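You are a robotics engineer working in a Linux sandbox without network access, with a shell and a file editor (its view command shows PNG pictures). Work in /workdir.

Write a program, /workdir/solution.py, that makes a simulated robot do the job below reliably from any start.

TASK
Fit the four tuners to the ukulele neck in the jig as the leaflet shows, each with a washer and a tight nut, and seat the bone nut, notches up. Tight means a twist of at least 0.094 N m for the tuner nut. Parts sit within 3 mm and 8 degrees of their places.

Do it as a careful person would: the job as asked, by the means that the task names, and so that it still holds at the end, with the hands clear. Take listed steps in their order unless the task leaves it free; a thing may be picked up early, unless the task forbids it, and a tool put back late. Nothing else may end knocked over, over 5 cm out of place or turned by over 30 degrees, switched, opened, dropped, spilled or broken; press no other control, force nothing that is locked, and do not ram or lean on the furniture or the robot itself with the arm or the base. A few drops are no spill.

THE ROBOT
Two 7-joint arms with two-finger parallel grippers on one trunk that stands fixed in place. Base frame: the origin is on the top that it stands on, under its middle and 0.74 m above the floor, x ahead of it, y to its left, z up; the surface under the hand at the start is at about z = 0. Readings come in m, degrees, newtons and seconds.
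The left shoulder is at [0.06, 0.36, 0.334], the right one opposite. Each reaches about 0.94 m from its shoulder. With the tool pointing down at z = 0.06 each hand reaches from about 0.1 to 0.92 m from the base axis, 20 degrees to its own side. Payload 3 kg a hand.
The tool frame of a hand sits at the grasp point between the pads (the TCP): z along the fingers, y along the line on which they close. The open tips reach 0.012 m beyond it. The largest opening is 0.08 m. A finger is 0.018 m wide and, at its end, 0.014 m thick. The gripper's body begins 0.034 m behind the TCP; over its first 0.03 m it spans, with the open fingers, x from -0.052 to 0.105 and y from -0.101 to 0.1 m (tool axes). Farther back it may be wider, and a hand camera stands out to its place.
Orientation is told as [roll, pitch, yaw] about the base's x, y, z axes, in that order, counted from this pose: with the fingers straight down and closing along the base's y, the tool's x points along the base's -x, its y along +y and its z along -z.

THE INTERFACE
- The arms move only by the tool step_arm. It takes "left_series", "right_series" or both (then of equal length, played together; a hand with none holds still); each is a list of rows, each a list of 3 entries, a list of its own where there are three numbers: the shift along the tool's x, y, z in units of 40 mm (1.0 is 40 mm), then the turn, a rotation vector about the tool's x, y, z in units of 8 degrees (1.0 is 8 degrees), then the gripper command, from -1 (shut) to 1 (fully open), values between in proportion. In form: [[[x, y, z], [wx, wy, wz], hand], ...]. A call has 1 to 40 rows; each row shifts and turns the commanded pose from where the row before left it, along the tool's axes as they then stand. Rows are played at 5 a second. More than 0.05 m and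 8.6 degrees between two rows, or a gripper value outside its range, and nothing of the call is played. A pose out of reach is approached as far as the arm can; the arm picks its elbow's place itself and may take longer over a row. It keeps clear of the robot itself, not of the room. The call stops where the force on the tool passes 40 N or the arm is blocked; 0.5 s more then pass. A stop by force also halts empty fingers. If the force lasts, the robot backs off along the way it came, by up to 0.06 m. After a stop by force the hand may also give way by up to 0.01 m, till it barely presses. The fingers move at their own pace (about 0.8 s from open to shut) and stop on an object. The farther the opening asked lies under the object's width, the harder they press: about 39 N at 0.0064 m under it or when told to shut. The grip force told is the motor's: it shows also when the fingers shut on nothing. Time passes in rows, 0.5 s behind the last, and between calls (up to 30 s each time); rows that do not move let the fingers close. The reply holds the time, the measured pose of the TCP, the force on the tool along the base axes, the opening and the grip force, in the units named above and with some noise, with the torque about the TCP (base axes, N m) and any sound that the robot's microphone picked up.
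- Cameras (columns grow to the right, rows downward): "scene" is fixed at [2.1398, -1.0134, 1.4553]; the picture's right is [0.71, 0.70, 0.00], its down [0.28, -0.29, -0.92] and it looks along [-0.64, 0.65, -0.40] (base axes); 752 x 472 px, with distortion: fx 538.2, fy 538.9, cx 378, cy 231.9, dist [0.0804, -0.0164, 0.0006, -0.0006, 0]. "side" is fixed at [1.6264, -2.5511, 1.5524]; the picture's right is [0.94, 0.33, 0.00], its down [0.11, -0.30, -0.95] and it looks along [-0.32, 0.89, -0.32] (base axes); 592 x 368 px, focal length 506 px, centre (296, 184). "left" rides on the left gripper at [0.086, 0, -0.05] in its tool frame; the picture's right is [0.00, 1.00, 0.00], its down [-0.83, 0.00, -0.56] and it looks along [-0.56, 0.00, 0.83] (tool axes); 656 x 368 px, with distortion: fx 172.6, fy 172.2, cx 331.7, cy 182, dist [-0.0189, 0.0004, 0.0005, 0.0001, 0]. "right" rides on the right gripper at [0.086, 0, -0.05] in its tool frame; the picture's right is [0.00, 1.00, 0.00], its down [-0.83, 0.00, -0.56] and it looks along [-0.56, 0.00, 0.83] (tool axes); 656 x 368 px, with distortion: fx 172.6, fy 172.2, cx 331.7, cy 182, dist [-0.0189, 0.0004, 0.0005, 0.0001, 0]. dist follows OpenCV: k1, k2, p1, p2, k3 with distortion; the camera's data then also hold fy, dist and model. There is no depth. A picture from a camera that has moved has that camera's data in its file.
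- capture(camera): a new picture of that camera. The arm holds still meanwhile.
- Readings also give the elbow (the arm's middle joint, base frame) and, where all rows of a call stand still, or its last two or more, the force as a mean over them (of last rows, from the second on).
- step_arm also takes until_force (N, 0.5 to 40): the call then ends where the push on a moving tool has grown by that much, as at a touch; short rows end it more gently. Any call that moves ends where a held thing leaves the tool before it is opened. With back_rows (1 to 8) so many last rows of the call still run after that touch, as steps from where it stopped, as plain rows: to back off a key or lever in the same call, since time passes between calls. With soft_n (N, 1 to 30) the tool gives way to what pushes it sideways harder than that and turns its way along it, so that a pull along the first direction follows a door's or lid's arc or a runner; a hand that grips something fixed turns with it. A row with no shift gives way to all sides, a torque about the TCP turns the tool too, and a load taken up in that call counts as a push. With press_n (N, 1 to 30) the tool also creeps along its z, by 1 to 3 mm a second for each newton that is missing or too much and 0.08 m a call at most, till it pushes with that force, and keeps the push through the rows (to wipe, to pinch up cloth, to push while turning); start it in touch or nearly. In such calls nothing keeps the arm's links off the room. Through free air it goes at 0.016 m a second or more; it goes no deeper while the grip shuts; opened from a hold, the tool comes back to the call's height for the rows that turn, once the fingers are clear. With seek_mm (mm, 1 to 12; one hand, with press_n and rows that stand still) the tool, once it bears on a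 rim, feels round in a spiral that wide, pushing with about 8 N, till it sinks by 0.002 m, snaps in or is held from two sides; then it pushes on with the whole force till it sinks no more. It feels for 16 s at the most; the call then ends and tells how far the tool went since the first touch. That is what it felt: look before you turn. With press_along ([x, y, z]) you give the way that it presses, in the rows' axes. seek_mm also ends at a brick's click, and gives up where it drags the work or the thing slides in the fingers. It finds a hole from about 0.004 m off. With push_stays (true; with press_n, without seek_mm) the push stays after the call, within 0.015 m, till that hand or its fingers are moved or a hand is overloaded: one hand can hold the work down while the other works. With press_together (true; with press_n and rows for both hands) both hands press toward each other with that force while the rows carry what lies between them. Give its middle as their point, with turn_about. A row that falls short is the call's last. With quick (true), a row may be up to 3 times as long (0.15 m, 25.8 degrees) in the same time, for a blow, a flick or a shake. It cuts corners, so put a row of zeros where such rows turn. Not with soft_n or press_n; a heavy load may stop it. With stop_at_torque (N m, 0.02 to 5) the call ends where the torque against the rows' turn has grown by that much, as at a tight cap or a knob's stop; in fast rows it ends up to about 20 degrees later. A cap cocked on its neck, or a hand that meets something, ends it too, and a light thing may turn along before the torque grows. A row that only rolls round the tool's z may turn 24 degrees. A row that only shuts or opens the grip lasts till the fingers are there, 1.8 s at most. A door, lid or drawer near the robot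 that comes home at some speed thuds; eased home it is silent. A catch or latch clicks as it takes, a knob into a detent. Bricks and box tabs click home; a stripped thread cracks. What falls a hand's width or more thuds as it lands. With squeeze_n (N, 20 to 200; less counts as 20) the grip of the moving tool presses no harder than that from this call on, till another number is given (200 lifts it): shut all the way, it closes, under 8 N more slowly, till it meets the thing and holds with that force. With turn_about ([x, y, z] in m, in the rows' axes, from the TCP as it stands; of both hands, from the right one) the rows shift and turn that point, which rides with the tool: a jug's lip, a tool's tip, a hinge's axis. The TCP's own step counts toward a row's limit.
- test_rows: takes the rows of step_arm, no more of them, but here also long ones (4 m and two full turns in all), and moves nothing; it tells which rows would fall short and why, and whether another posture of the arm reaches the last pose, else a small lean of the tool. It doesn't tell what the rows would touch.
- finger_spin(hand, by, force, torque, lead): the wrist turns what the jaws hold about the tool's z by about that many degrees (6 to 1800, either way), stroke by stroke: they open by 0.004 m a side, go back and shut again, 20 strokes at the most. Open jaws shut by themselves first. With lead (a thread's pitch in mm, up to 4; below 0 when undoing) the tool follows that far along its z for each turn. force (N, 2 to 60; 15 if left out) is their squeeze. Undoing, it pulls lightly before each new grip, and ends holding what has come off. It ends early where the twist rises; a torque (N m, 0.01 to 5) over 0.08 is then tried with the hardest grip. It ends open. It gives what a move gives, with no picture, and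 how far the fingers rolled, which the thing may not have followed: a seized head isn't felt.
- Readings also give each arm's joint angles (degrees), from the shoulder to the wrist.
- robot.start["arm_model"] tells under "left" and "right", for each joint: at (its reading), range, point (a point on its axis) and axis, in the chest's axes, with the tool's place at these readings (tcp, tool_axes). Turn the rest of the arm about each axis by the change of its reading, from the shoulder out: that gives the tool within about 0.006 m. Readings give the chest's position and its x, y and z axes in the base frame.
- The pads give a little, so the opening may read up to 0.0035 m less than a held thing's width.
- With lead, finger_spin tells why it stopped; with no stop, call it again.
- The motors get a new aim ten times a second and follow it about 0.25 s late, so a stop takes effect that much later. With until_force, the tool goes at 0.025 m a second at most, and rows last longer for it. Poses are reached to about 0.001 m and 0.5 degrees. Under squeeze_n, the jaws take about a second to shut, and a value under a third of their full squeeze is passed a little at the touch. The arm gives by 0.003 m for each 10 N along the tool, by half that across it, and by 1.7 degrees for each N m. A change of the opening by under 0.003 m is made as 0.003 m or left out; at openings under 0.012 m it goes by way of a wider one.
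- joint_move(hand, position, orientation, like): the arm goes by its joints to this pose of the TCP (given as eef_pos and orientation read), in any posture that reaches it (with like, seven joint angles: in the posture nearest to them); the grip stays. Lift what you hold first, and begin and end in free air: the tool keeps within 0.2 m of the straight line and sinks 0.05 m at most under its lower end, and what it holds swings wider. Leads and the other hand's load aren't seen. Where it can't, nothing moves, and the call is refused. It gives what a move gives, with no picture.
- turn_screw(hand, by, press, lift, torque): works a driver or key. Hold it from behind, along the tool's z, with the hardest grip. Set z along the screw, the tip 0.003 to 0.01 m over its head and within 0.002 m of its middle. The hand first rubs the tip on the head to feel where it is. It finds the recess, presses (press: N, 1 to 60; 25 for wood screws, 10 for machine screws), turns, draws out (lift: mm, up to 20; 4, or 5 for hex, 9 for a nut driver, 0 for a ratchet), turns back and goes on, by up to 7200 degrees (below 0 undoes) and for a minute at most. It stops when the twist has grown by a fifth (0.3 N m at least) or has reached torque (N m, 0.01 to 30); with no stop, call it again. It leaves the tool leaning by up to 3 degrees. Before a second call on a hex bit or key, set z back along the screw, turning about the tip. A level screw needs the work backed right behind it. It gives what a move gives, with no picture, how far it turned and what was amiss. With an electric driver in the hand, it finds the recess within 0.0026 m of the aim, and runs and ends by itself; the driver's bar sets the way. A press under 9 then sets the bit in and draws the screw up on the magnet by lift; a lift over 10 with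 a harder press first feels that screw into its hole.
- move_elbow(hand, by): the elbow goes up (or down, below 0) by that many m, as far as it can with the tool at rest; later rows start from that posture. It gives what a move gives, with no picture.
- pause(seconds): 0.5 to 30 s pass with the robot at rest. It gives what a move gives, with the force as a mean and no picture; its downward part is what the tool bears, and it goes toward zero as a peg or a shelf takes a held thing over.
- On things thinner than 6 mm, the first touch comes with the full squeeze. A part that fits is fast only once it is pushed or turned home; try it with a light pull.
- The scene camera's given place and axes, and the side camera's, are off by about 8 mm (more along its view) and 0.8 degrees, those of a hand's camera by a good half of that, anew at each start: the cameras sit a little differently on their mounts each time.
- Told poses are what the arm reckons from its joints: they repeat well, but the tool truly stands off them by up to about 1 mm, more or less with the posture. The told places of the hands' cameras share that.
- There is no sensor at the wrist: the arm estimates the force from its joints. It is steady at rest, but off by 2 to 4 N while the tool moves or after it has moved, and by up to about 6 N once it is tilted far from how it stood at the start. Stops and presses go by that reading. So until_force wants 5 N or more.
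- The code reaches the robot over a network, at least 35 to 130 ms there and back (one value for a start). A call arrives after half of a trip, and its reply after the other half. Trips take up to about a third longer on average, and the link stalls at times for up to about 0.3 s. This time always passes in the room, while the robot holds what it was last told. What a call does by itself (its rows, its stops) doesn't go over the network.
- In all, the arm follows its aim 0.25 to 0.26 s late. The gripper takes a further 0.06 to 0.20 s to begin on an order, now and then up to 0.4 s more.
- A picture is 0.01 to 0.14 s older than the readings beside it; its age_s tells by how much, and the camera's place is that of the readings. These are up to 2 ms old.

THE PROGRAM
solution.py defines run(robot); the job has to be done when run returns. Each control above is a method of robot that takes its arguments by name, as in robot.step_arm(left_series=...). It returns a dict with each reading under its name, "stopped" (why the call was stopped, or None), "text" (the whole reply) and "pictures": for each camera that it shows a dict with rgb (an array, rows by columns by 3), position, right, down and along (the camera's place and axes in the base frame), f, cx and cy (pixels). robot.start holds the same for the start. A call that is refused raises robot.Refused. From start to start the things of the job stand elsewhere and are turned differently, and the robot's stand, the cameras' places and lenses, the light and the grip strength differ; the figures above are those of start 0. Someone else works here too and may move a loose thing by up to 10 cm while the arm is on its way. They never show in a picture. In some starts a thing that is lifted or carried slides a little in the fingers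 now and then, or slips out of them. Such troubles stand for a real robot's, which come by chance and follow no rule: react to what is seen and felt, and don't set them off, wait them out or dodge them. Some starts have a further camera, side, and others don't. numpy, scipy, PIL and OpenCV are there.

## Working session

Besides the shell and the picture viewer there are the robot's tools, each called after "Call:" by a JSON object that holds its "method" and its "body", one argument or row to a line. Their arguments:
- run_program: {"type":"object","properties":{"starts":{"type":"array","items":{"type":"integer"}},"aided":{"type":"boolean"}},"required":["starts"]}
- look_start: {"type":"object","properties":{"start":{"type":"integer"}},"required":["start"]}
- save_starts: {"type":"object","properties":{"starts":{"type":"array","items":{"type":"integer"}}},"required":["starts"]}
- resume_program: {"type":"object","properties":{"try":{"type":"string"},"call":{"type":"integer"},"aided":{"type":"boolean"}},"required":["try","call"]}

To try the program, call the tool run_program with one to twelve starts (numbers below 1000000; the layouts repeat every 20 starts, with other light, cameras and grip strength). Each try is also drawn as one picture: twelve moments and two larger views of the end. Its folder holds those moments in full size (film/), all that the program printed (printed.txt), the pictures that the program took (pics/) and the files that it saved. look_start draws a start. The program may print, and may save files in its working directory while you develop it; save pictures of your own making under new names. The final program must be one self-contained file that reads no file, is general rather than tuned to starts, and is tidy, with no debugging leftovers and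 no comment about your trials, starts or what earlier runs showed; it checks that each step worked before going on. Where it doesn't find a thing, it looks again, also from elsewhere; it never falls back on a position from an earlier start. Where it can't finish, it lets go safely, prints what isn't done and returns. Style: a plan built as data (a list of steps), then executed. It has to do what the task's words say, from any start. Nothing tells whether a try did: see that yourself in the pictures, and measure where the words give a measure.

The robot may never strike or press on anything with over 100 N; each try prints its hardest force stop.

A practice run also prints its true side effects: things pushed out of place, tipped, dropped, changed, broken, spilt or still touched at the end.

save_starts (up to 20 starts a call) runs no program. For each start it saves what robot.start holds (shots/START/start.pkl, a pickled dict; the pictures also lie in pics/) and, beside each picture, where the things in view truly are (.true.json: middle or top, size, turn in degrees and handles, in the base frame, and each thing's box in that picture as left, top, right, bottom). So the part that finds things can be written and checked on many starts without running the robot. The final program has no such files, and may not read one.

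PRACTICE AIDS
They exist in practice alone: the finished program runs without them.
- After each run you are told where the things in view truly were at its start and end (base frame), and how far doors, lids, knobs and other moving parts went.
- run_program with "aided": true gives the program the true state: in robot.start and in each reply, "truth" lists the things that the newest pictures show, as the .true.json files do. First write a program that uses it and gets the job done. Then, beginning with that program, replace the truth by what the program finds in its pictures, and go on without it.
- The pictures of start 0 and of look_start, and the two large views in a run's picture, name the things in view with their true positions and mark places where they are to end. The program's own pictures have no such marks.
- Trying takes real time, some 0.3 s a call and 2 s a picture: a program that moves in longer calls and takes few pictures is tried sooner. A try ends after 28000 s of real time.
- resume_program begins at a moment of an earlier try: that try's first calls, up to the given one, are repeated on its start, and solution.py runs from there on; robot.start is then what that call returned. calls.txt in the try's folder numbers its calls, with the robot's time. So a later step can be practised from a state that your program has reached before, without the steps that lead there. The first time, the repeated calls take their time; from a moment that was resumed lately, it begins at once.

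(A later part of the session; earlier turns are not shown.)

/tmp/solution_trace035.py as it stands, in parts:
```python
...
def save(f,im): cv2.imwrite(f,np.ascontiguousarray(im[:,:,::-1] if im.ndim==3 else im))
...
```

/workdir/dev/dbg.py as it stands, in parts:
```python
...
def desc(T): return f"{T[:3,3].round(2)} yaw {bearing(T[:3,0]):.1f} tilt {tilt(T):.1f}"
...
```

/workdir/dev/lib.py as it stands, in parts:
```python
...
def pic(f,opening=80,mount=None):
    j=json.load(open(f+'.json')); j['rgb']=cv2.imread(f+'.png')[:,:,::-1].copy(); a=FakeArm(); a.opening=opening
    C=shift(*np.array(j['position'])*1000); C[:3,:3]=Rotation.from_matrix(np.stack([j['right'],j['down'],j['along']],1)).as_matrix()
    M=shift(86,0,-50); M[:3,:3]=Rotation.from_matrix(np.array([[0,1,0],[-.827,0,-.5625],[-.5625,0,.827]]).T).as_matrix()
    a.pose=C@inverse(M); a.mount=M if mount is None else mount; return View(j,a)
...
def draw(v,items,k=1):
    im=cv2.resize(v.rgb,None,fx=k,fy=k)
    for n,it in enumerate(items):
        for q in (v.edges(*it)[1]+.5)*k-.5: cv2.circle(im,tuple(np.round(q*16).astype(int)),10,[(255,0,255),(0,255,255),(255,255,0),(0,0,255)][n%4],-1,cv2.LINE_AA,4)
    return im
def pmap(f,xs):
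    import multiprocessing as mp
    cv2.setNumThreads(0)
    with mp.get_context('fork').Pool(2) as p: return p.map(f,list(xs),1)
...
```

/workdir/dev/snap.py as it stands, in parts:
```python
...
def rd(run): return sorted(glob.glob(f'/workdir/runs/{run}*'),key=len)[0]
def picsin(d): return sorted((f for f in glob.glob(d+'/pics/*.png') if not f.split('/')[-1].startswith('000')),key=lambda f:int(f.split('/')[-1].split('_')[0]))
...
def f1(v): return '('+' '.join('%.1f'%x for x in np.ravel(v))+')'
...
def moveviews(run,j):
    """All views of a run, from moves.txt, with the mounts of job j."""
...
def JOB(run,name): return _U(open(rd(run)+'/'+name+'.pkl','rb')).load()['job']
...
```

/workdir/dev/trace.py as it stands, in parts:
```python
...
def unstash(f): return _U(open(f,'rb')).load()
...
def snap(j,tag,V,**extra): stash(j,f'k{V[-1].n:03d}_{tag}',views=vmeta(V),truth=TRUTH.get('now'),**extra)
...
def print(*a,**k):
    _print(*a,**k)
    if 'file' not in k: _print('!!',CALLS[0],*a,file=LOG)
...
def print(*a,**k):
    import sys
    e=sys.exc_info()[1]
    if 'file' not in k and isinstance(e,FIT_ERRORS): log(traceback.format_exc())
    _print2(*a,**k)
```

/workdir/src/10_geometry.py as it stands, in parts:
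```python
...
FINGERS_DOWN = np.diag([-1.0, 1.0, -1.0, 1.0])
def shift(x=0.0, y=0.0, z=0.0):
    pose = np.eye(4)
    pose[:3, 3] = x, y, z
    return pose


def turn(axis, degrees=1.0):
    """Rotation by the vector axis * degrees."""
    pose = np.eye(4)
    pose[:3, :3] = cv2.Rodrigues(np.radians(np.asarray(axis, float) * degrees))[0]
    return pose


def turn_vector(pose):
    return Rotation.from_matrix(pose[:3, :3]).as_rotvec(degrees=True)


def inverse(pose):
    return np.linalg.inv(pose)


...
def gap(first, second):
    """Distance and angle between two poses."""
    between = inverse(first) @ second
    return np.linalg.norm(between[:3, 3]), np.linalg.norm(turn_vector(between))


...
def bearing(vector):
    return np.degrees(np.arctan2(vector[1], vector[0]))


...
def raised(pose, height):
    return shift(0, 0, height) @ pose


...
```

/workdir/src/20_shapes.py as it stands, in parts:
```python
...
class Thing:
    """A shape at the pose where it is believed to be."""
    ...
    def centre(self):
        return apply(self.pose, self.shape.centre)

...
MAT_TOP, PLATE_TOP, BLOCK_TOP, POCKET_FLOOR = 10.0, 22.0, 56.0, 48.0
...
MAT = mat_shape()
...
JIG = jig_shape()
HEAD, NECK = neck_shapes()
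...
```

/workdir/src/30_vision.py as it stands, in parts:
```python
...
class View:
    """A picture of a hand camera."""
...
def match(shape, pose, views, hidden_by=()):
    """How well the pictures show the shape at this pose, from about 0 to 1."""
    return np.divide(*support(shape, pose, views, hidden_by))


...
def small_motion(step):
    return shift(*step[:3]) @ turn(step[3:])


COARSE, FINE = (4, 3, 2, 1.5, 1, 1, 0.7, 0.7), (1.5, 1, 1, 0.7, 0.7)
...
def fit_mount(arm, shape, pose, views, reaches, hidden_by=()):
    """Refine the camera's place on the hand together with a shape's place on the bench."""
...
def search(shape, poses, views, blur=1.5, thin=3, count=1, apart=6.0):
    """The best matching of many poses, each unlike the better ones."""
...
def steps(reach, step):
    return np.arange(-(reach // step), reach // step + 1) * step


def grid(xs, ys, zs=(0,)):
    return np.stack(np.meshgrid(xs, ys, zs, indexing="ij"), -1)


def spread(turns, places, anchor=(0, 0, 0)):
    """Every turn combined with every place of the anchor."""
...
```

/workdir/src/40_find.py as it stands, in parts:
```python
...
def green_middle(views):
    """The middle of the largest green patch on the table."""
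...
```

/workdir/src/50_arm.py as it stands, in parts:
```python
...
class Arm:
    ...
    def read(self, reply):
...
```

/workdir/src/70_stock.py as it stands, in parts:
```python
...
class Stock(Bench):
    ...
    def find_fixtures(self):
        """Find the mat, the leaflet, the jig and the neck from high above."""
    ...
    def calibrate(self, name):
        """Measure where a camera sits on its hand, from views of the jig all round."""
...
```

View /workdir/v/a.png

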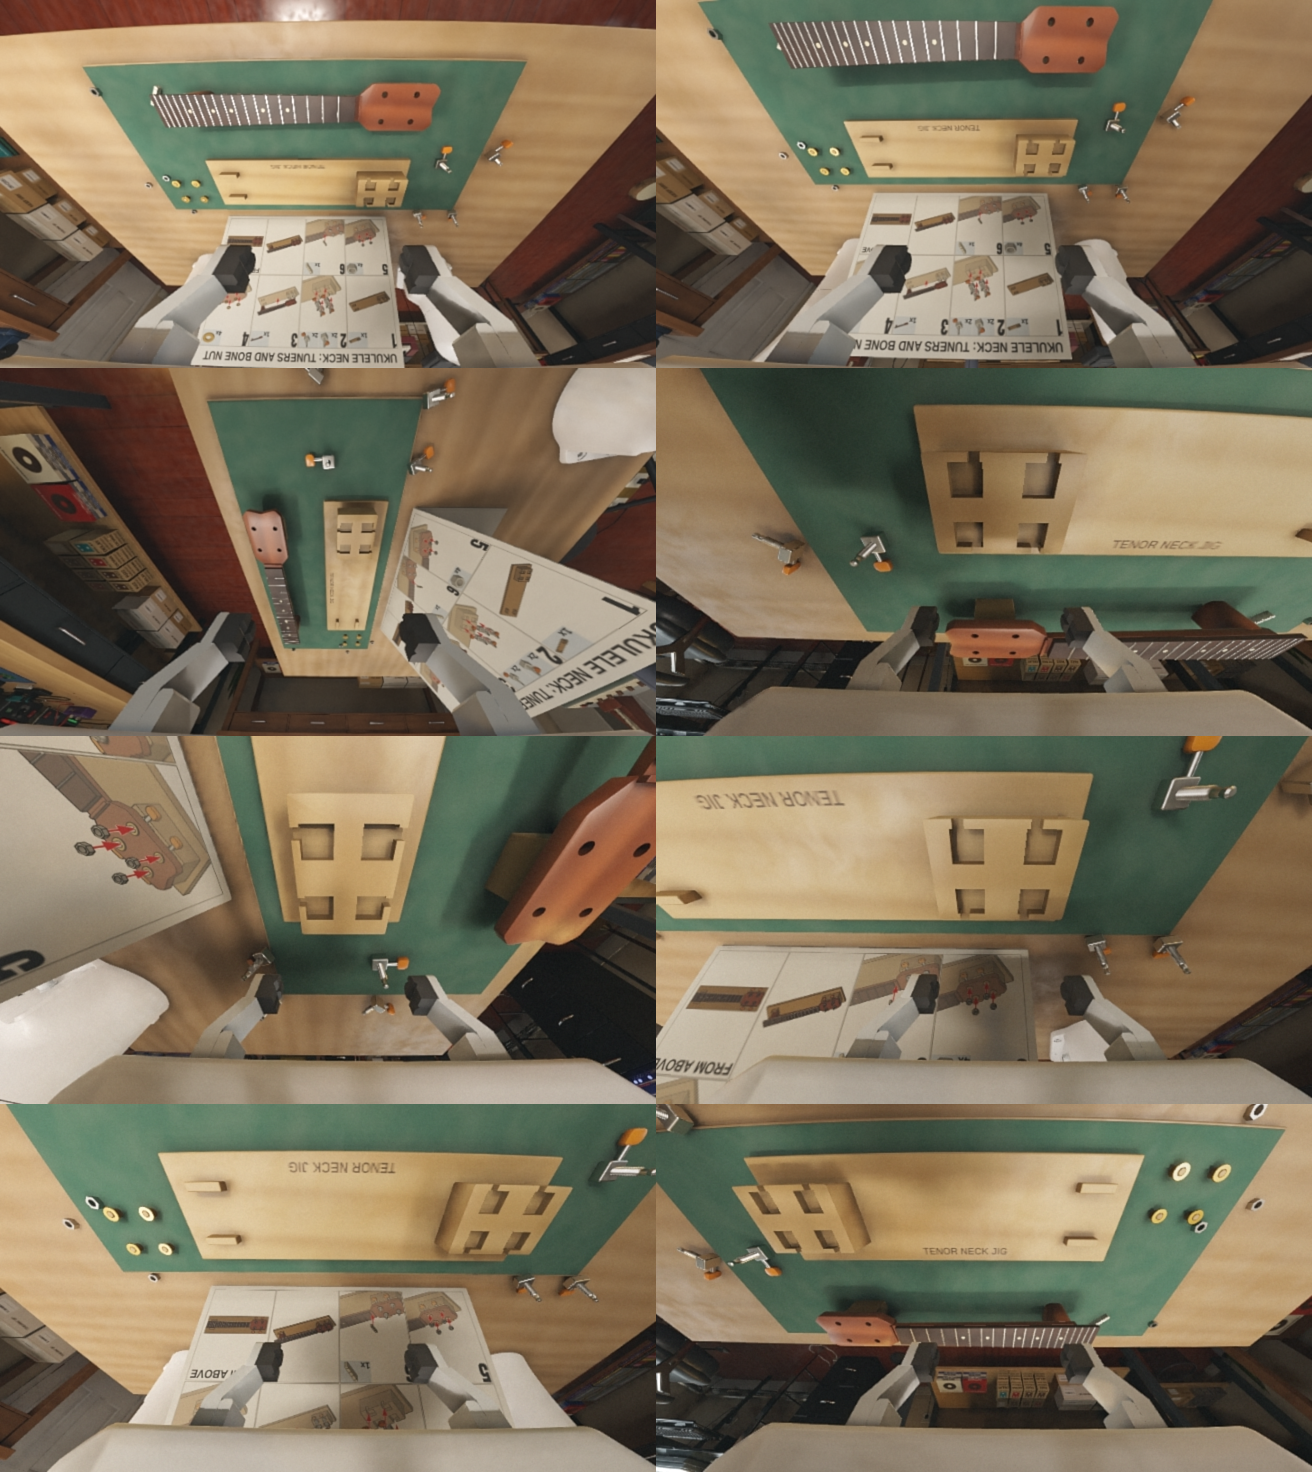

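```bash
cd /workdir && cat dev/dbg.py | head -30; cat > dev/cal302.py <<'E'
exec(open('/workdir/dev/lib.py').read())
import sys
run=sys.argv[1]
fs=sorted(glob.glob(f'/workdir/runs/{run}/pics/*_left.png'))[1:]
for k in range(0,int(sys.argv[2])*5,5):
    V=[pic(f[:-4]) for f in fs[k:k+5]]
    a=V[0].arm
    for v in V: v.arm=a
    J=shift(425,10,0)@turn(Z,0)
    neck=Thing(NECK,shift(590,10,-12))
    b=a.mount
    j=fit_mount(a,JIG,J,V,(10,8,6)+COARSE,[neck])
    print(k,desc(j),'m%.2f'%match(JIG,j,V,[neck]),['%.2f'%match(JIG,j,[v],[neck]) for v in V],np.round((inverse(b)@a.mount)[:3,3],1),np.round(turn_vector(inverse(b)@a.mount),2))
    if k==0:
        cv2.imwrite('/workdir/v/a.png',np.vstack([np.hstack([draw(v,[(JIG,j)],1.5) for v in V[i:i+2]]) for i in (0,2)])[:,:,::-1])
E
rm -f v/a.png; OMP_NUM_THREADS=1 python3 dev/cal302.py 048_start302 6; grep -h "^ cal" runs/04[1-7]*/log.txt | awk '{print $NF}' | sort -n | awk '{a[NR]=$1} END{print NR, a[1],a[2],a[3],a[5],a[10],a[int(NR/2)],a[NR]}'
```

```text
# ---- development only
import pickle, time as _time
np.set_printoptions(precision=2, suppress=True, linewidth=160)
def desc(T): return f"{T[:3,3].round(2)} yaw {bearing(T[:3,0]):.1f} tilt {tilt(T):.1f}"
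def keep(name, views, **extra):
    pickle.dump(dict(views=[dict(rgb=v.rgb,tool=v.tool,focal=v.focal,middle=v.middle,lens=v.lens,opening=2*abs(v.fingers.solids[0].corners[0,1]),mount=v.arm.mount,name=v.arm.name) for v in views],**extra),open(name+'.pkl','wb'))
def crop(v, items, centre, w=48, k=4, h=None):
    h=h or w; u0,v0=np.round(v.project(np.array(centre,float))).astype(int); u0=int(np.clip(u0,0,655)); v0=int(np.clip(v0,0,367))
    im=cv2.copyMakeBorder(v.rgb,400,400,400,400,0)[v0+400-h:v0+400+h,u0+400-w:u0+400+w]
    im=cv2.resize(im,None,fx=k,fy=k,interpolation=cv2.INTER_CUBIC)
    for n,it in enumerate(items):
        for q in (v.edges(*it)[1]-[u0-w,v0-h]+.5)*k-.5:
            cv2.circle(im,tuple(np.round(q*16).astype(int)),14,[(255,0,255),(0,255,255),(255,255,0)][n%3],-1,cv2.LINE_AA,4)
    return im[::-1,::-1]
def tile(ims,n):
    h=max(i.shape[0] for i in ims); w=max(i.shape[1] for i in ims)
    ims=[cv2.copyMakeBorder(np.ascontiguousarray(i),0,h-i.shape[0],0,w-i.shape[1],0) for i in ims]
    ims+= [np.zeros_like(ims[0])]*(-len(ims)%n)
    return np.vstack([np.hstack(ims[i:i+n]) for i in range(0,len(ims),n)])
def save(f,im): cv2.imwrite(f,np.ascontiguousarray(im[:,:,::-1] if im.ndim==3 else im))
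class FakeArm: pass
def loadk(f):
    d=pickle.load(open(f,'rb')); out=[]; arms={}
    for e in d['views']:
        a=arms.setdefault(e['name'],FakeArm()); a.mount=e['mount']; a.name=e['name']
        v=View.__new__(View); v.rgb=e['rgb']; v.arm=a; v.tool=e['tool']; v.focal=e['focal']; v.middle=e['middle']; v.lens=e['lens']; v.fingers=finger_shape(round(e['opening'])); out.append(v)
    d['views']=out; return d
0 [432.35  11.43   0.  ] yaw -2.8 tilt 0.0 m0.15 ['0.19', '0.11', '0.23', '0.09', '0.13'] [ -0.1 -15.7   0. ] [-4.51 -0.63  1.99]
5 [424.27   7.81   0.  ] yaw -0.5 tilt 0.0 m0.21 ['0.18', '0.05', '0.19', '0.43', '0.67'] [ 6.  12.4 -7.3] [ 2.74 -1.28 -0.52]
10 [415.64  10.77   0.  ] yaw 3.5 tilt 0.0 m0.21 ['0.18', '0.23', '0.18', '0.60', '0.11'] [11.6 15.1 -7.9] [ 3.53 -0.74 -4.98]
15 [431.8    9.64   0.  ] yaw -2.4 tilt 0.0 m0.20 ['0.13', '0.17', '0.12', '0.45', '0.25'] [-1.7 -9.1  9.4] [-2.47 -1.18  1.38]
20 [430.27   9.25   0.  ] yaw -2.3 tilt 0.0 m0.19 ['0.12', '0.13', '0.12', '0.22', '0.48'] [-0.8 -9.4  9.3] [-2.62 -0.7   1.54]
25 [424.6   9.1   0. ] yaw 0.1 tilt 0.0 m0.29 ['0.25', '0.15', '0.20', '0.62', '0.22'] [-8.5 -6.7 -4.6] [-0.62  1.94 -0.41]
130 0.66 0.72 0.73 0.76 0.77 0.81 0.85
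```

View /workdir/v/a.png

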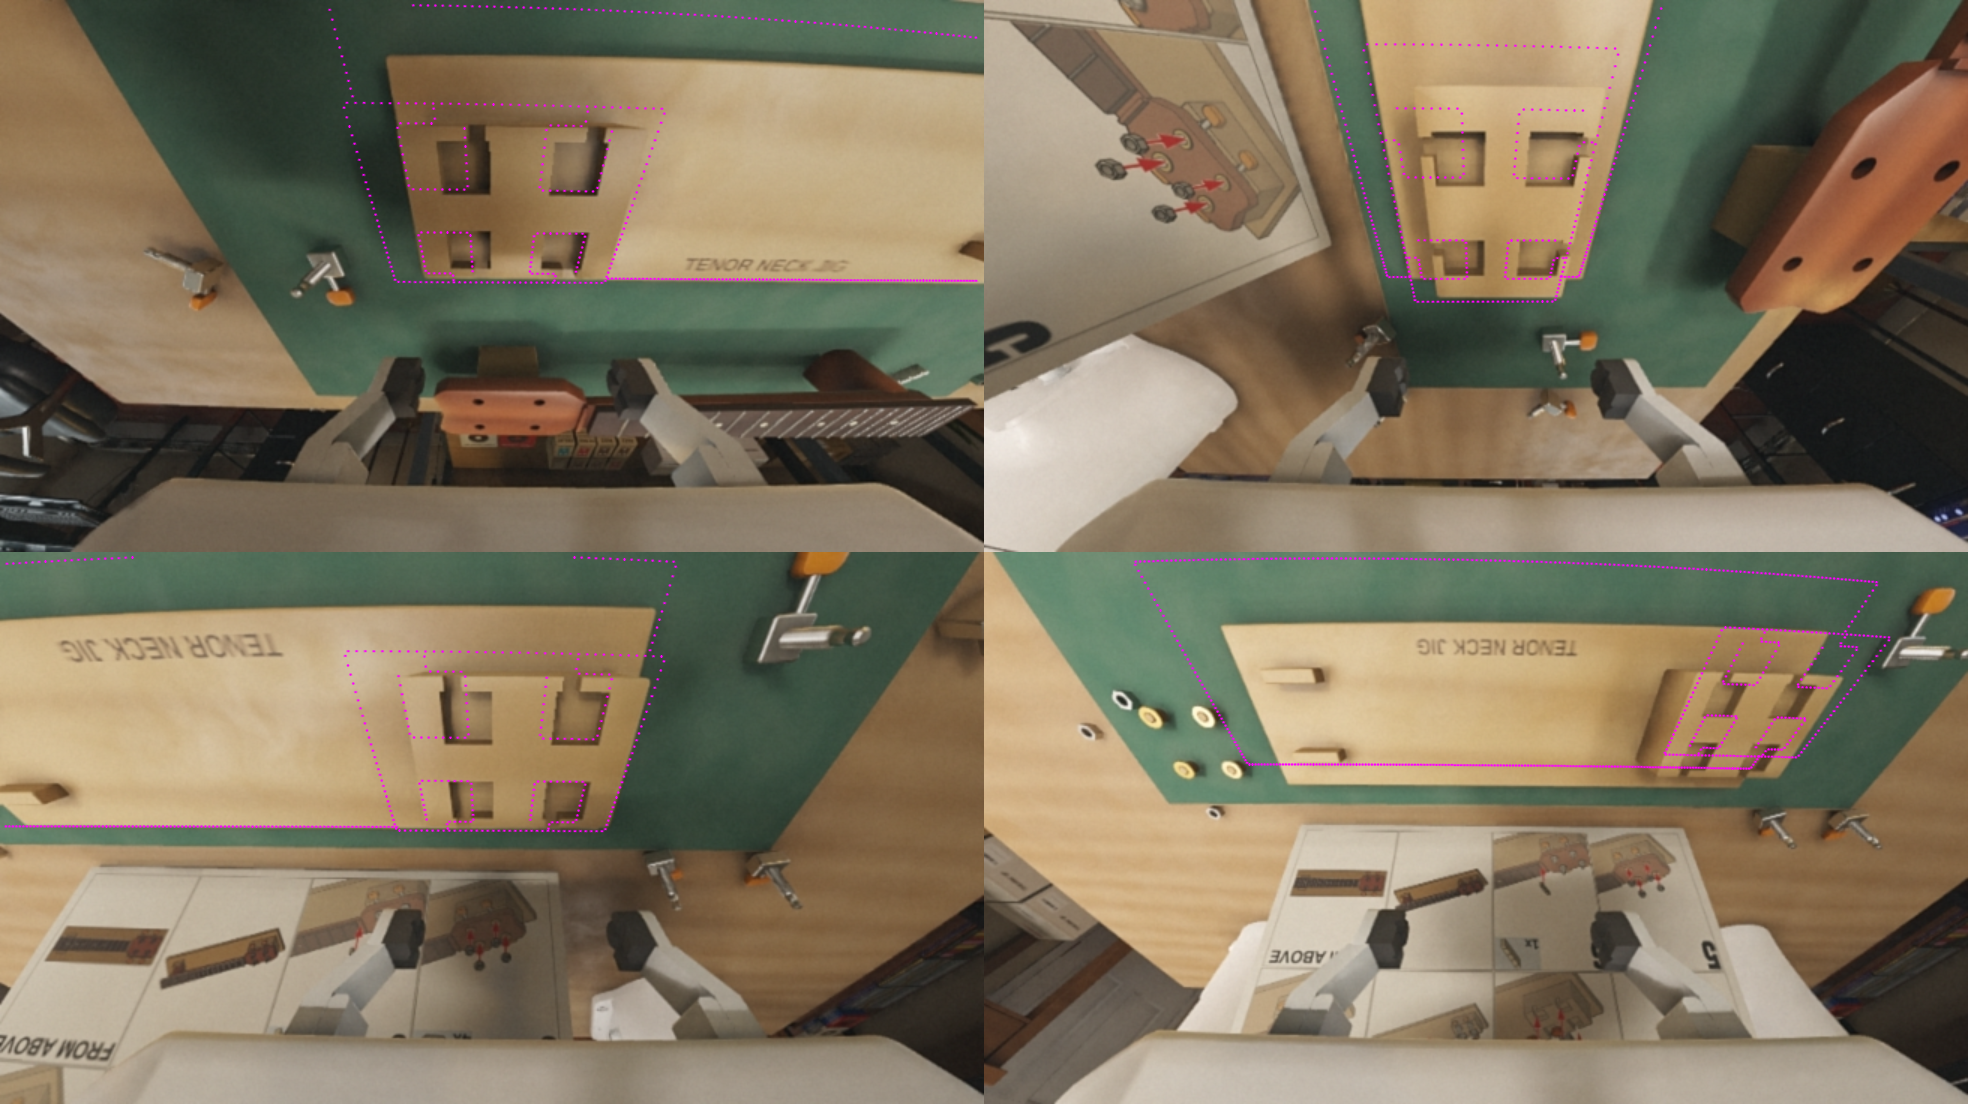

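```bash
cd /workdir && cat > dev/cal302.py <<'E'
exec(open('/workdir/dev/lib.py').read())
import sys
run=sys.argv[1]
fs=sorted(glob.glob(f'/workdir/runs/{run}/pics/*_left.png'))[1:]
for k in range(0,int(sys.argv[2])*5,5):
  for dz in (-24,-16,-8,0,8):
    V=[pic(f[:-4]) for f in fs[k:k+5]]
    a=V[0].arm
    for v in V: v.arm=a
    J=shift(425,10,0)@turn(Z,0)
    neck=Thing(NECK,shift(590,10,-12))
    b=a.mount; a.mount=b@shift(0,0,dz); t=time.time()
    j=fit_mount(a,JIG,J,V,(10,8,6)+COARSE,[neck])
    print(k,dz,desc(j),'m%.2f'%match(JIG,j,V,[neck]),np.round((inverse(b)@a.mount)[:3,3],1),np.round(turn_vector(inverse(b)@a.mount),2),'%.1f'%(time.time()-t))
E
OMP_NUM_THREADS=1 python3 dev/cal302.py 048_start302 2; cat > dev/mounts.py <<'E'
exec(open('/workdir/dev/snap.py').read())
R=[]
for r in sorted(glob.glob('/workdir/runs/0[34]*_start*')):
    f=r+'/step05.pkl'
    try: j=unstash(f)['job']
    except Exception as e: continue
    for a in (j.left,j.right):
        d=inverse(a.told_mount)@a.mount; R.append([int(r.split('start')[1]),a.side,*d[:3,3],*turn_vector(d)])
R=np.array(R); _,i=np.unique(R[:,:2],axis=0,return_index=True); R=R[i]
print(len(R)); print('std',R[:,2:].std(0)); print('min',R[:,2:].min(0)); print('max',R[:,2:].max(0)); print(np.sort(np.abs(R[:,4]))[-12:]);print(np.sort(np.linalg.norm(R[:,2:5],axis=1))[-12:])
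np.save('/workdir/data/mounts.npy',R)
E
head -30 dev/snap.py; grep -n told_mount src/*
```

```text
0 -24 [424.72  11.15   0.  ] yaw 0.0 tilt 0.0 m0.82 [ -7.6  -3.3 -17.1] [ 0.47 -0.19 -0.46] 0.2
0 -16 [424.72  11.15   0.  ] yaw 0.0 tilt 0.0 m0.82 [ -7.6  -3.3 -17.1] [ 0.47 -0.19 -0.46] 0.2
0 -8 [424.72  11.15   0.  ] yaw 0.0 tilt 0.0 m0.82 [ -7.6  -3.3 -17.1] [ 0.47 -0.19 -0.46] 0.2
0 0 [432.35  11.43   0.  ] yaw -2.8 tilt 0.0 m0.15 [ -0.1 -15.7   0. ] [-4.51 -0.63  1.99] 0.2
0 8 [425.36  11.44   0.  ] yaw -0.2 tilt 0.0 m0.13 [-6.1 -6.4 15.5] [-0.69  1.47  1.46] 0.2
5 -24 [424.84  11.05   0.  ] yaw -0.0 tilt 0.0 m0.78 [ -7.6  -3.1 -17.3] [ 0.46 -0.18 -0.52] 0.2
5 -16 [424.84  11.05   0.  ] yaw -0.0 tilt 0.0 m0.78 [ -7.6  -3.1 -17.3] [ 0.46 -0.18 -0.52] 0.2
5 -8 [424.84  11.05   0.  ] yaw -0.0 tilt 0.0 m0.78 [ -7.6  -3.1 -17.3] [ 0.46 -0.18 -0.52] 0.2
5 0 [424.27   7.81   0.  ] yaw -0.5 tilt 0.0 m0.21 [ 6.  12.4 -7.3] [ 2.74 -1.28 -0.52] 0.2
5 8 [425.87  11.17   0.  ] yaw 0.2 tilt 0.0 m0.19 [12.3  6.1 -4.6] [ 1.4  -1.77 -2.01] 0.2
exec(open('/workdir/dev/lib.py').read())
NAMED={k:v for k,v in globals().items() if isinstance(v,(Shape,Kind)) or k in ('Job','Arm','Thing')}; NAMED.update(T1=TUNERS[1],T2=TUNERS[-1])
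class _U(pickle.Unpickler):
    def persistent_load(self,k): return None if k=='robot' else NAMED[k]
def rd(run): return sorted(glob.glob(f'/workdir/runs/{run}*'),key=len)[0]
def picsin(d): return sorted((f for f in glob.glob(d+'/pics/*.png') if not f.split('/')[-1].startswith('000')),key=lambda f:int(f.split('/')[-1].split('_')[0]))
def pics(run): return picsin(rd(run))
def snapf(f):
    d=_U(open(f,'rb')).load(); j=d['job']; V=[]; P=picsin(f.rsplit('/',1)[0])
    for m in d.get('views',[]):
        p=P[m['n']-1]; js=json.load(open(p[:-3]+'json')); js['rgb']=cv2.imread(p)[:,:,::-1].copy(); a=getattr(j,m['name']); o=a.pose,a.opening; a.pose,a.opening=m['tool'],m['opening']; V.append(View(js,a)); a.pose,a.opening=o
    return j,V
def SN(run,n,tag=''): return snapf(sorted(glob.glob(rd(run)+f'/k{n:03d}_{tag}*.pkl'))[0])
def f1(v): return '('+' '.join('%.1f'%x for x in np.ravel(v))+')'
def holder(j): return j.left if j.left.load else j.right
import re
def moveviews(run,j):
    """All views of a run, from moves.txt, with the mounts of job j."""
    d=rd(run); P=picsin(d); last={}; V={}
    for l in open(d+'/moves.txt'):
        w=l.split()
        if w[1]=='capture':
            n=int(w[2]); a=getattr(j,w[3]); p=P[n-1]; js=json.load(open(p[:-3]+'json')); js['rgb']=cv2.imread(p)[:,:,::-1].copy()
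            o=a.pose,a.opening; a.pose,a.opening=last[w[3]]; V[n]=View(js,a); a.pose,a.opening=o
        else:
            m=re.search(r'\(([-\d. ]+)\) \(([-\d. ]+)\) F \([^)]*\) w([-\d.]+)',l); T=shift(*map(float,m[1].split())); T[:3,:3]=Rotation.from_euler('xyz',list(map(float,m[2].split())),degrees=True).as_matrix(); last[w[2]]=(T@FINGERS_DOWN,float(m[3]))
    return V
def JOB(run,name): return _U(open(rd(run)+'/'+name+'.pkl','rb')).load()['job']
def crops(V,W,half=30,size=180,per=8,most=16,lab=None):
    ims=[]
src/40_find.py:35:    arm.mount = arm.told_mount
src/40_find.py:39:        arm.mount = arm.told_mount
src/50_arm.py:23:        self.mount = self.told_mount = inverse(self.pose) @ camera
```

```bash
cd /workdir && OMP_NUM_THREADS=1 python3 dev/mounts.py; sed -n 1,135p src/40_find.py
```

```text
# ---------------------------------------------------------------- finding things in pictures

def blurred(image, sigma):
    return cv2.GaussianBlur(image.astype(np.float32), (0, 0), sigma)


def peaks(image, apart, count):
    """Indices of the highest local maxima."""
    rows, columns = np.nonzero(image == cv2.dilate(image, np.ones((apart, apart))))
    order = np.argsort(-image[rows, columns])[:count]
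    return list(zip(rows[order], columns[order]))


def best_fit(shape, poses, views, slack, reaches, hidden_by=()):
    """The pose that matches best after fitting, and its match."""
    fitted = [fit(shape, pose, views, slack, reaches, hidden_by) for pose in poses]
    pose = max(fitted, key=lambda pose: evidence(shape, pose, views, hidden_by))
    return pose, match(shape, pose, views, hidden_by)


def green_middle(views):
    """The middle of the largest green patch on the table."""
    cells = grid(np.arange(150, 800, 4), steps(700, 4), [MAT_TOP])[:, :, 0]
    green = np.max([view.pick(blurred(view.shades[..., 1] - view.shades[..., 0], 1) * view.open_pixels,
                              view.project(cells)) for view in views], 0)
    mask = np.uint8(green >= np.percentile(green, 92) / 3)
    patches = cv2.findContours(mask, cv2.RETR_EXTERNAL, cv2.CHAIN_APPROX_NONE)[0]
    column, row = cv2.minAreaRect(max(patches, key=cv2.contourArea))[0]
    return cells[round(row), round(column)]


def find_mat(views):
    """Find the mat with a camera whose place on the hand is still rough, and improve that."""
    arm, options = views[0].arm, []
    arm.mount = arm.told_mount
    places = green_middle(views) + grid(steps(32, 4), steps(40, 4), (-10, 0, 10))
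    poses = spread([turn(Z, yaw) for yaw in steps(30, 1.5)], places, (*MAT.centre[:2], MAT_TOP))
    for pose, reaches in itertools.product(search(MAT, poses, views, 3, 2, 3, 12), ((8, 6, 5), (5, 5, 4))):
        arm.mount = arm.told_mount
        pose = fit_mount(arm, MAT, raised(pose, -pose[2, 3]), views, reaches + COARSE[2:])
        options.append((match(MAT, pose, views), pose, arm.mount))
    _, pose, arm.mount = max(options, key=lambda option: option[0])
    return pose


def find_flat(shape, near, reach, swing, views, hidden_by=()):
    """Find a big thing that stands flat, within a reach and a swing of a pose."""
    poses = spread([near @ turn(Z, yaw) for yaw in steps(swing, 1.5)], grid(*(steps(r, 4) for r in reach)))
    poses = [near, *search(shape, poses, views, 1.5, 5, count=4)]
    return best_fit(shape, poses, views, (4, 4, 0, 0, 0, 2), COARSE, hidden_by)


def neck_cells(mat):
    return apply(mat, grid(np.arange(-90, 260, 5), steps(520, 5), [45]).reshape(-1, 3))


def find_upright_neck(mat, before, views):
    """Find the neck, starting from where it was before and from places that two views show as red as its head."""
    cells, poses = neck_cells(mat), [before]
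    red = np.sort([view.pick(blurred(view.shades[..., 0] - view.shades[..., 1], 4) * view.open_pixels,
                             view.project(cells)) for view in views], 0)[-2]
    places = cells[np.argsort(-red)[:500], None] + np.outer((-25, -5, 15, 35), Z)
    heads = spread([turn(Z, yaw) for yaw in range(0, 360, 9)], places, HEAD.centre)
    for head in search(HEAD, heads, views, 2, 3, count=6, apart=15):
        head = fit(HEAD, head, views, (5, 5, 10, 5, 5, 5), (5, 4, 3, 2))
        centre, across = apply(head, HEAD.centre), unit(np.cross(head[:3, 1], Z))
        swings = [about(centre, turn(Z, yaw) @ turn(across, pitch)) for yaw in steps(10, 1) for pitch in steps(14, 2)]
        poses += search(NECK, np.array(swings) @ head, views)
    return best_fit(NECK, poses, views, (3, 3, 5, 4, 4, 3), COARSE)


def neck_mask(view, cells):
    """Where a picture shows the neck, which is rosier than the mat and the pale wood on the cells."""
    rosy = blurred(view.shades @ (1, -2, 1), 1)
    mask = rosy > np.percentile(view.pick(rosy, view.project(cells[view.shows(cells)])), 80) + 0.12
    return blurred(np.where(view.open_pixels, cv2.dilate(mask.astype(np.uint8), np.ones((3, 3))), 0.6), 1.5)


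def find_fallen_neck(mat, before, views):
    """Find the neck rolled over by any angle, by its colour and its edges; it points about as it did before."""
    cells, options = neck_cells(mat), []
    masks = [neck_mask(view, cells) for view in views]

    def cover(points):
        return np.mean([view.pick(mask, view.project(points)) for view, mask in zip(views, masks)], 0)

    def best_of(poses):
        corners = (poses[:, :3, :3] @ NECK.corners.T + poses[:, :3, 3:]).transpose(0, 2, 1)
        return poses[np.argsort(-cover(corners).mean(1) - 0.5 * rough_match(NECK, poses, views, 1.5, 12))[:4]]

    places = cells[np.argsort(-cover(cells))[:300], :2].astype(np.float32)
    way, middle = cv2.fitLine(places, cv2.DIST_WELSCH, 20, 0.01, 0.01).reshape(2, 2)
    line = shift(*middle, 50) @ turn(Z, bearing(way * np.sign(way @ before[:2, 1])) - 90)
    for roll, along in itertools.product(range(0, 360, 30), (-60, 60)):
        poses = [line @ shift(0, along) @ turn(Y, roll) @ shift(*-NECK_AXIS)]
        for scale, count in ((1.0, 2000), (0.4, 150), (0.2, 150), (0.1, 100)):
            poses = best_of(scattered(poses, NECK_AXIS, count, *scale * np.array([(10, 45, 10), (3, 15, 3)])))
        options.append(fit(NECK, poses[0], views, (3, 3, 5, 4, 4, 3), COARSE[2:]))
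    pose = best_of(np.array(options))[0]
    return pose, match(NECK, pose, views)


class Ground:
    """The height of the table and of the level tops of some things."""

    def __init__(self, things):
        self.heights = np.zeros((1600, 1000), np.float32)
        tops = [apply(thing.pose, solid.corners) for thing in things for solid in thing.shape.solids]
        for top in sorted(tops, key=lambda top: top[:, 2].max()):
            corners = np.round(top[:, :2] + (0, 800)).astype(np.int32)
            cv2.fillConvexPoly(self.heights, cv2.convexHull(corners), float(top[:, 2].max()))

    def under(self, points):
        return self.heights[np.clip(points[..., 1] + 800.5, 0, 1599).astype(int),
                            np.clip(points[..., 0] + 0.5, 0, 999).astype(int)]

    def settle(self, shape, poses):
        """The poses, raised or lowered till the shape touches the ground."""
        points = shape.skeleton[::len(shape.skeleton) // 60 + 1]
        points = np.vstack([points, shape.corners[::len(shape.corners) // 60 + 1]]).astype(np.float32)
        points = points @ poses[:, :3, :3].transpose(0, 2, 1).astype(np.float32) + poses[:, None, :3, 3]
        poses = poses.copy()
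        poses[:, 2, 3] += (self.under(points) - points[..., 2]).max(1)
        return poses


def paleness(colours):
    """Grey and white stand out from the green mat, the wood and any mix of the two."""
    value = np.log(colours + 8.0) @ (0.4, -1.4, 1)
    return value + 1.5 - cv2.medianBlur(np.clip(value * 100 + 150, 0, 255).astype(np.uint8), 25) / 100


def steeliness(colours):
    """A nut shows pale unless it mirrors the wood, and its hole is a dark dot."""
    shade = blurred(np.log(colours + 8.0).mean(2), 2)Traceback (most recent call last):
  File "/workdir/dev/mounts.py", line 9, in <module>
    R=np.array(R); _,i=np.unique(R[:,:2],axis=0,return_index=True); R=R[i]
                                 ~^^^^^^
IndexError: too many indices for array: array is 1-dimensional, but 2 were indexed
```

```bash
cd /workdir && sed -i "s/try: j=unstash(f)\['job'\]/try: j=_U(open(f,'rb')).load()['job']/" dev/mounts.py && OMP_NUM_THREADS=1 python3 dev/mounts.py; grep -h "^ fixtures" runs/04[1-7]*/log.txt | head -3; ls runs/047_start156/pics | head -30 | tail -22 | grep png | tr '\n' ' '
```

```text
 fixtures jig [375.02   9.6    0.  ] yaw 0.0 tilt 0.0 0.64 neck (164.9 -0.1 -10.7) y0 t0 s0.00 true+1.9 0.66 leaf (170.4 9.3) 0.38
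 fixtures jig [423.01 108.26   0.  ] yaw 0.1 tilt 0.0 0.61 neck (181.8 64.8 -11.2) y2 t1 s0.00 true+3.2 0.68 leaf (214.9 107.4) 0.35
 fixtures jig [372.97 -42.51   0.  ] yaw 0.0 tilt 0.0 0.57 neck (164.4 0.8 -10.6) y0 t0 s0.00 true+3.3 0.61 leaf (164.2 -53.7) 0.51
006_right.png 009_right.png 013_right.png 020_left.png 023_left.png 027_left.png 030_left.png 034_left.png 037_left.png 041_left.png 044_left.png Traceback (most recent call last):
  File "/workdir/dev/mounts.py", line 8, in <module>
    d=inverse(a.told_mount)@a.mount; R.append([int(r.split('start')[1]),a.side,*d[:3,3],*turn_vector(d)])
              ^^^^^^^^^^^^
AttributeError: 'Arm' object has no attribute 'told_mount'
```

```bash
cd /workdir && sed -i "s/    for a in (j.left,j.right):/    for a in [a for a in (j.left,j.right) if hasattr(a,'told_mount')]:/" dev/mounts.py && OMP_NUM_THREADS=1 python3 dev/mounts.py
```

```text
124
std [2.73 2.71 5.43 0.32 0.26 0.29]
min [ -6.09  -6.93 -14.58  -0.93  -0.53  -0.64]
max [ 7.39  6.28 14.99  0.79  0.88  0.82]
[ 8.62  8.63  8.66  9.89 10.16 10.2  10.66 13.17 13.3  14.51 14.58 14.99]
[ 9.16  9.52 10.35 10.84 11.99 12.03 12.14 13.65 14.24 14.7  14.73 15.11]
```

```bash
cd /workdir && cat > dev/mount_test.py <<'E'
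"""find_fixtures + calibrate on saved pictures, with the told mounts off by more than usual."""
exec(open('/workdir/dev/snap.py').read())
import sys
SIG=np.array([2.7,2.7,5.4,.3,.3,.3])*float(sys.argv[1]); N=int(sys.argv[2])
runs=[r for r in sorted(glob.glob('/workdir/runs/04[2-7]_start*')) if os.path.exists(r+'/step05.pkl')] if (os:=__import__('os')) else 0
def one(x):
    r,seed=x; name=r.split('/')[-1]; rng=np.random.default_rng(seed)
    J=JOB(name,'step05'); allv=moveviews(name,J); allv=[allv[k] for k in sorted(allv)]
    R=[v for v in allv if v.arm is J.right][:8]; L=[v for v in allv if v.arm is J.left][:5]
    if 'do not agree' in open(r+'/printed.txt').read() or 'both found' in open(r+'/printed.txt').read(): return None
    true={a.name:a.mount for a in (J.left,J.right)}; jig,neck,mat=J.jig.pose,J.neck.pose,J.mat.pose
    err={}
    for a in (J.left,J.right):
        err[a.name]=rng.normal(0,SIG); a.mount=a.told_mount=a.mount@inverse(small_motion(err[a.name]))
    J.things=[]; J.calibrated=[]; J.mat=J.jig=J.neck=None; J.swing=0
    J.call_on=lambda a:a; J.travel=lambda *a:None
    q={'right':iter(R),'left':iter(L)}; J.right.look=lambda:next(q['right']); J.looks=lambda a,*k:[next(q[a.name])]
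    out=''; t=time.process_time()
    try:
        J.find_fixtures()
        d=[gap(jig,J.jig.pose)[0],gap(neck,J.neck.pose)[0],np.linalg.norm((inverse(true['right'])@J.right.mount)[:3,3])]
        if max(d)>12: out+=' fixtures off '+f1(d)
        for n in ('left','right'):
            J.calibrate(n); d=np.linalg.norm((inverse(true[n])@getattr(J,n).mount)[:3,3])
            if d>1: out+=f' {n} off {d:.1f}'
    except Trouble as e: out+=' !'+str(e)[:22]
    return name,out,f1(err['left'][:3]),f1(err['right'][:3]),time.process_time()-t
res=[x for x in pmap(one,[(runs[i%len(runs)],i) for i in range(N)]) if x]
for x in res:
    if x[1]: print(*x[:4])
print(len(res),'tried',sum(bool(x[1]) for x in res),'bad; cpu %.1f'%np.mean([x[4] for x in res]))
E
time OMP_NUM_THREADS=1 python3 dev/mount_test.py 2 60
```

```text
042_start107  !the left camera's pict (5.7 9.6 -27.6) (3.5 8.1 3.1)
042_start109  !the left camera's pict (-9.4 -7.2 -14.7) (-5.2 4.8 10.3)
042_start112  !the left camera's pict (0.2 7.3 13.2) (3.1 -0.3 8.1)
043_start114  !the left camera's pict (9.9 -16.6 10.3) (9.9 0.2 -5.6)
043_start127  !the left camera's pict (-1.9 6.5 15.1) (-4.9 -4.9 -10.8)
043_start128  !the left camera's pict (1.9 8.2 -19.3) (-4.3 -5.8 -2.4)
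043_start136  !the left camera's pict (-7.5 -6.5 -14.1) (5.1 6.8 -3.8)
044_start141  fixtures off (29.1 28.5 29.2) !the left camera's pict (6.8 4.2 10.4) (-1.0 6.1 -4.7)
044_start149  fixtures off (19.4 24.1 18.9) !the left camera's pict (-2.1 1.4 6.6) (4.2 1.5 12.5)
044_start154  fixtures off (15.1 15.3 15.0) !the left camera's pict (2.2 -3.0 6.4) (-0.5 3.3 19.8)
045_start120  fixtures off (19.6 15.6 20.1) !the left camera's pict (4.9 -2.5 -14.2) (-13.8 -8.3 6.6)
045_start154  !the left camera's pict (-6.2 -5.8 -8.2) (-2.1 7.5 -9.9)
047_start173  !the left camera's pict (3.1 7.5 2.6) (-3.2 -8.8 -0.8)
047_start177  fixtures off (28.5 27.4 28.8) !the left camera's pict (-3.1 -3.4 0.9) (-4.3 9.6 -3.8)
042_start102  !the left camera's pict (4.5 -16.1 -3.3) (8.1 -6.3 8.8)
042_start105  !the left camera's pict (-3.1 0.5 -22.8) (4.0 0.6 -4.6)
042_start106  !the left camera's pict (-5.4 8.7 20.8) (-0.5 -5.9 23.4)
59 tried 17 bad; cpu 9.1
real	5m21.470s
user	10m16.239s
sys	0m6.304s
```

```bash
cd /workdir && cat > dev/mount_test2.py <<'E'
"""find_mat alone, with the told mount off by more than usual."""
exec(open('/workdir/dev/snap.py').read())
import sys,os
SIG=np.array([2.7,2.7,5.4,.3,.3,.3])*float(sys.argv[1]); N=int(sys.argv[2])
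runs=[r for r in sorted(glob.glob('/workdir/runs/04[2-7]_start*')) if os.path.exists(r+'/step05.pkl')]
def load(r):
    name=r.split('/')[-1]; J=JOB(name,'step05'); d=rd(name); P=picsin(d); last={}; V=[]
    for l in open(d+'/moves.txt'):
        w=l.split()
        if w[1]=='capture':
            n=int(w[2]); a=getattr(J,w[3]); p=P[n-1]; js=json.load(open(p[:-3]+'json')); js['rgb']=cv2.imread(p)[:,:,::-1].copy()
            a.pose,a.opening=last[w[3]]; V.append(View(js,a))
            if sum(v.arm is J.right for v in V)==8: break
        else:
            m=re.search(r'\(([-\d. ]+)\) \(([-\d. ]+)\) F \([^)]*\) w([-\d.]+)',l); T=shift(*map(float,m[1].split())); T[:3,:3]=Rotation.from_euler('xyz',list(map(float,m[2].split())),degrees=True).as_matrix(); last[w[2]]=(T@FINGERS_DOWN,float(m[3]))
    return name,J,[v for v in V if v.arm is J.right],[v for v in V if v.arm is J.left][:5]
def find_mat2(views,starts,schedules):
    arm, options = views[0].arm, []
    arm.mount = arm.told_mount
    places = green_middle(views) + grid(steps(32, 4), steps(40, 4), (-10, 0, 10))
    poses = spread([turn(Z, yaw) for yaw in steps(30, 1.5)], places, (*MAT.centre[:2], MAT_TOP))
    for pose, reaches, off in itertools.product(search(MAT, poses, views, 3, 2, 3, 12), schedules, starts):
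        arm.mount = arm.told_mount@shift(*off)
        pose = fit_mount(arm, MAT, raised(pose, -pose[2, 3]), views, reaches + COARSE[2:])
        options.append((match(MAT, pose, views), pose, arm.mount))
    s, pose, arm.mount = max(options, key=lambda option: option[0])
    return pose,s
def one(x):
    r,seed=x; rng=np.random.default_rng(seed); name,J,R,L=load(r); a=J.right; true=a.mount; mat=J.mat.pose
    m0=match(MAT,mat,R[:3]); rng.normal(0,SIG)
    e=rng.normal(0,SIG); a.told_mount=true@inverse(small_motion(e)); out=[]
    for starts,sch in VARIANTS:
        t=time.process_time(); p,s=find_mat2(R[:3],starts,sch); out.append((gap(mat,p)[0],np.linalg.norm((inverse(true)@a.mount)[:3,3]),s,time.process_time()-t))
    return name,e[:3],m0,np.array(out)
S2=((8,6,5),(5,5,4))
VARIANTS=[([(0,0,0)],S2),(grid([0],[-7,0,7],[-12,0,12]).reshape(-1,3),((5,5,4),))]
if __name__=='__main__':
    res=pmap(one,[(runs[i%len(runs)],i) for i in range(N)])
    for n,e,m0,o in res:
        if o[:,:2].max()>8: print(n,f1(e),'%.2f'%m0,np.round(o[:,:3],2).tolist())
    O=np.array([x[3] for x in res]); print('bad',(O[:,:,:2].max(2)>8).sum(0),'median',np.median(O,0))
E
time OMP_NUM_THREADS=1 python3 dev/mount_test2.py 2 54
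```

```text
044_start141 (-1.0 6.1 -4.7) 0.68 [[29.93, 29.18, 0.71], [29.88, 29.21, 0.71]]
044_start149 (4.2 1.5 12.5) 0.74 [[19.7, 18.9, 0.72], [4.89, 5.02, 0.81]]
044_start154 (-0.5 3.3 19.8) 0.77 [[15.94, 15.03, 0.66], [15.91, 15.03, 0.66]]
045_start120 (-13.8 -8.3 6.6) 0.76 [[19.93, 20.09, 0.76], [33.6, 33.53, 0.76]]
047_start177 (-4.3 9.6 -3.8) 0.76 [[29.26, 28.79, 0.75], [1.37, 5.22, 0.78]]
bad [5 3] median [[2.1  3.47 0.78 4.22]
 [2.21 3.31 0.78 5.32]]
real	4m25.600s
user	8m36.625s
sys	0m7.929s
```

```bash
cd /workdir && cat > dev/mt3.py <<'E'
import sys; sys.argv=['x','2','54']; __name__='lib'
exec(open('/workdir/dev/mount_test2.py').read())
def dbg(i):
    rng=np.random.default_rng(i); name,J,R,L=load(runs[i]); a=J.right; true=a.mount; mat=J.mat.pose; rng.normal(0,SIG)
    e=rng.normal(0,SIG); a.told_mount=true@inverse(small_motion(e)); views=R[:3]; a.mount=a.told_mount
    places = green_middle(views) + grid(steps(32, 4), steps(40, 4), (-10, 0, 10))
    poses = spread([turn(Z, yaw) for yaw in steps(30, 1.5)], places, (*MAT.centre[:2], MAT_TOP))
    out=[name+f1(e)+' green '+f1(green_middle(views)-mat[:3,3]-MAT.centre)]
    for pose in search(MAT, poses, views, 3, 2, 3, 12):
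      out.append('  from '+f1((inverse(mat)@pose)[:3,3])+' %.1f'%bearing((inverse(mat)@pose)[:3,0]))
      for reaches in S2:
        a.mount=a.told_mount; p=fit_mount(a,MAT,raised(pose,-pose[2,3]),views,reaches+COARSE[2:]); d=inverse(a.told_mount)@a.mount
        out.append('     %s m%.2f mount %s %s'%(f1((inverse(mat)@p)[:2,3]),match(MAT,p,views),f1(d[:3,3]),f1(turn_vector(d))))
    if i==ids[0]:
        save('/workdir/v/a.png',np.vstack([draw(v,[(MAT,p)],1.5) for v in views]))
    return '\n'.join(out)
ids=[i for i,r in enumerate(runs) if r.split('/')[-1] in ('044_start141','044_start154','045_start120','047_start177')]
print('\n'.join(pmap(dbg,ids)))
E
rm -f v/a.png; time OMP_NUM_THREADS=1 python3 dev/mt3.py
```

```text
Traceback (most recent call last):
  File "/workdir/dev/mt3.py", line 18, in <module>
    print('\n'.join(pmap(dbg,ids)))
                    ~~~~^^^^^^^^^
  File "<string>", line 26, in pmap
_pickle.PicklingError: Can't pickle <function dbg at 0x7f8987d97740>: attribute lookup dbg on lib failed

real	0m1.553s
user	0m1.479s
sys	0m0.068s
```

View /workdir/v/a.png

```text
The path /workdir/v/a.png does not exist. Please provide a valid path.
```

```bash
cd /workdir && sed -i "s/^def dbg(i):/__name__='__main__'\ndef dbg(i):/" dev/mt3.py; time OMP_NUM_THREADS=1 python3 dev/mt3.py
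```

```text
044_start141(-1.0 6.1 -4.7 -0.8 -0.3 -0.7) green (7.2 -19.1 -14.0)
  from (11.2 -11.1 -10.0) -0.1
     (19.6 -22.6) m0.71 mount (21.5 -9.0 -15.4) (-0.7 -0.4 -0.7)
     (10.6 -13.4) m0.67 mount (13.0 -1.5 -10.2) (-0.7 -0.4 -0.7)
  from (15.2 -9.3 -10.0) -1.6
     (19.7 -22.6) m0.71 mount (21.6 -9.0 -15.4) (-0.7 -0.4 -0.7)
     (10.7 -13.4) m0.67 mount (13.1 -1.5 -10.3) (-0.7 -0.4 -0.7)
  from (19.3 -7.4 -10.0) -3.1
     (10.8 -13.4) m0.67 mount (13.2 -1.5 -10.3) (-0.7 -0.5 -0.6)
     (10.8 -13.4) m0.67 mount (13.2 -1.5 -10.3) (-0.7 -0.5 -0.6)
044_start154(-0.5 3.3 19.8 0.2 -0.6 -0.4) green (2.9 -2.9 -14.0)
  from (14.9 -10.9 10.0) -0.0
     (10.3 -12.2) m0.66 mount (11.5 -3.5 13.9) (0.2 -0.5 -0.6)
     (6.9 -9.3) m0.46 mount (2.6 5.0 6.4) (0.1 -0.9 -0.6)
  from (10.9 -12.7 10.0) 1.5
     (10.2 -12.2) m0.66 mount (11.6 -3.5 14.0) (0.2 -0.5 -0.6)
     (10.1 -12.2) m0.66 mount (11.6 -3.4 14.0) (0.2 -0.5 -0.6)
  from (18.9 -9.1 10.0) -1.5
     (10.3 -12.2) m0.66 mount (11.6 -3.5 14.0) (0.2 -0.5 -0.6)
     (3.2 -4.0) m0.51 mount (15.6 6.8 11.2) (0.2 -2.1 -1.5)
045_start120(-13.8 -8.3 6.6 0.9 -0.9 0.6) green (-18.7 -1.3 -14.0)
  from (-6.7 -23.1 10.0) 1.5
     (-14.1 -15.6) m0.76 mount (0.0 5.4 14.8) (1.1 -0.8 0.3)
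     (-14.1 -15.6) m0.76 mount (0.0 5.4 14.8) (1.1 -0.8 0.3)
  from (-6.7 -15.1 0.0) 1.5
     (-13.4 -14.8) m0.76 mount (-0.7 4.8 14.3) (1.1 -0.8 0.3)
     (-12.1 -15.8) m0.53 mount (-8.2 9.8 7.8) (1.2 0.3 1.1)
  from (-10.7 -29.3 10.0) -0.0
     (-22.7 -24.3) m0.76 mount (8.4 12.5 19.9) (1.1 -0.8 0.3)
     (-22.7 -24.4) m0.76 mount (8.4 12.5 19.9) (1.1 -0.8 0.3)
047_start177(-4.3 9.6 -3.8 -0.7 -0.2 0.2) green (7.0 -14.3 -14.0)
  from (11.0 -6.3 -10.0) 0.0
     (19.5 -21.7) m0.74 mount (17.9 -4.9 -14.9) (-0.5 -0.1 -0.0)
     (10.2 -12.4) m0.72 mount (10.3 2.3 -9.2) (-0.5 -0.2 -0.0)
  from (15.0 -4.4 -10.0) -1.5
     (19.6 -21.7) m0.75 mount (17.9 -4.9 -14.9) (-0.5 -0.1 0.0)
     (10.3 -12.4) m0.72 mount (10.4 2.3 -9.2) (-0.5 -0.2 0.0)
  from (7.0 -8.1 -10.0) 1.5
     (19.4 -21.7) m0.74 mount (17.8 -4.8 -14.9) (-0.5 -0.0 -0.0)
     (10.2 -12.4) m0.72 mount (10.2 2.3 -9.2) (-0.6 -0.2 -0.0)
real	0m9.734s
user	0m17.967s
sys	0m0.478s
```

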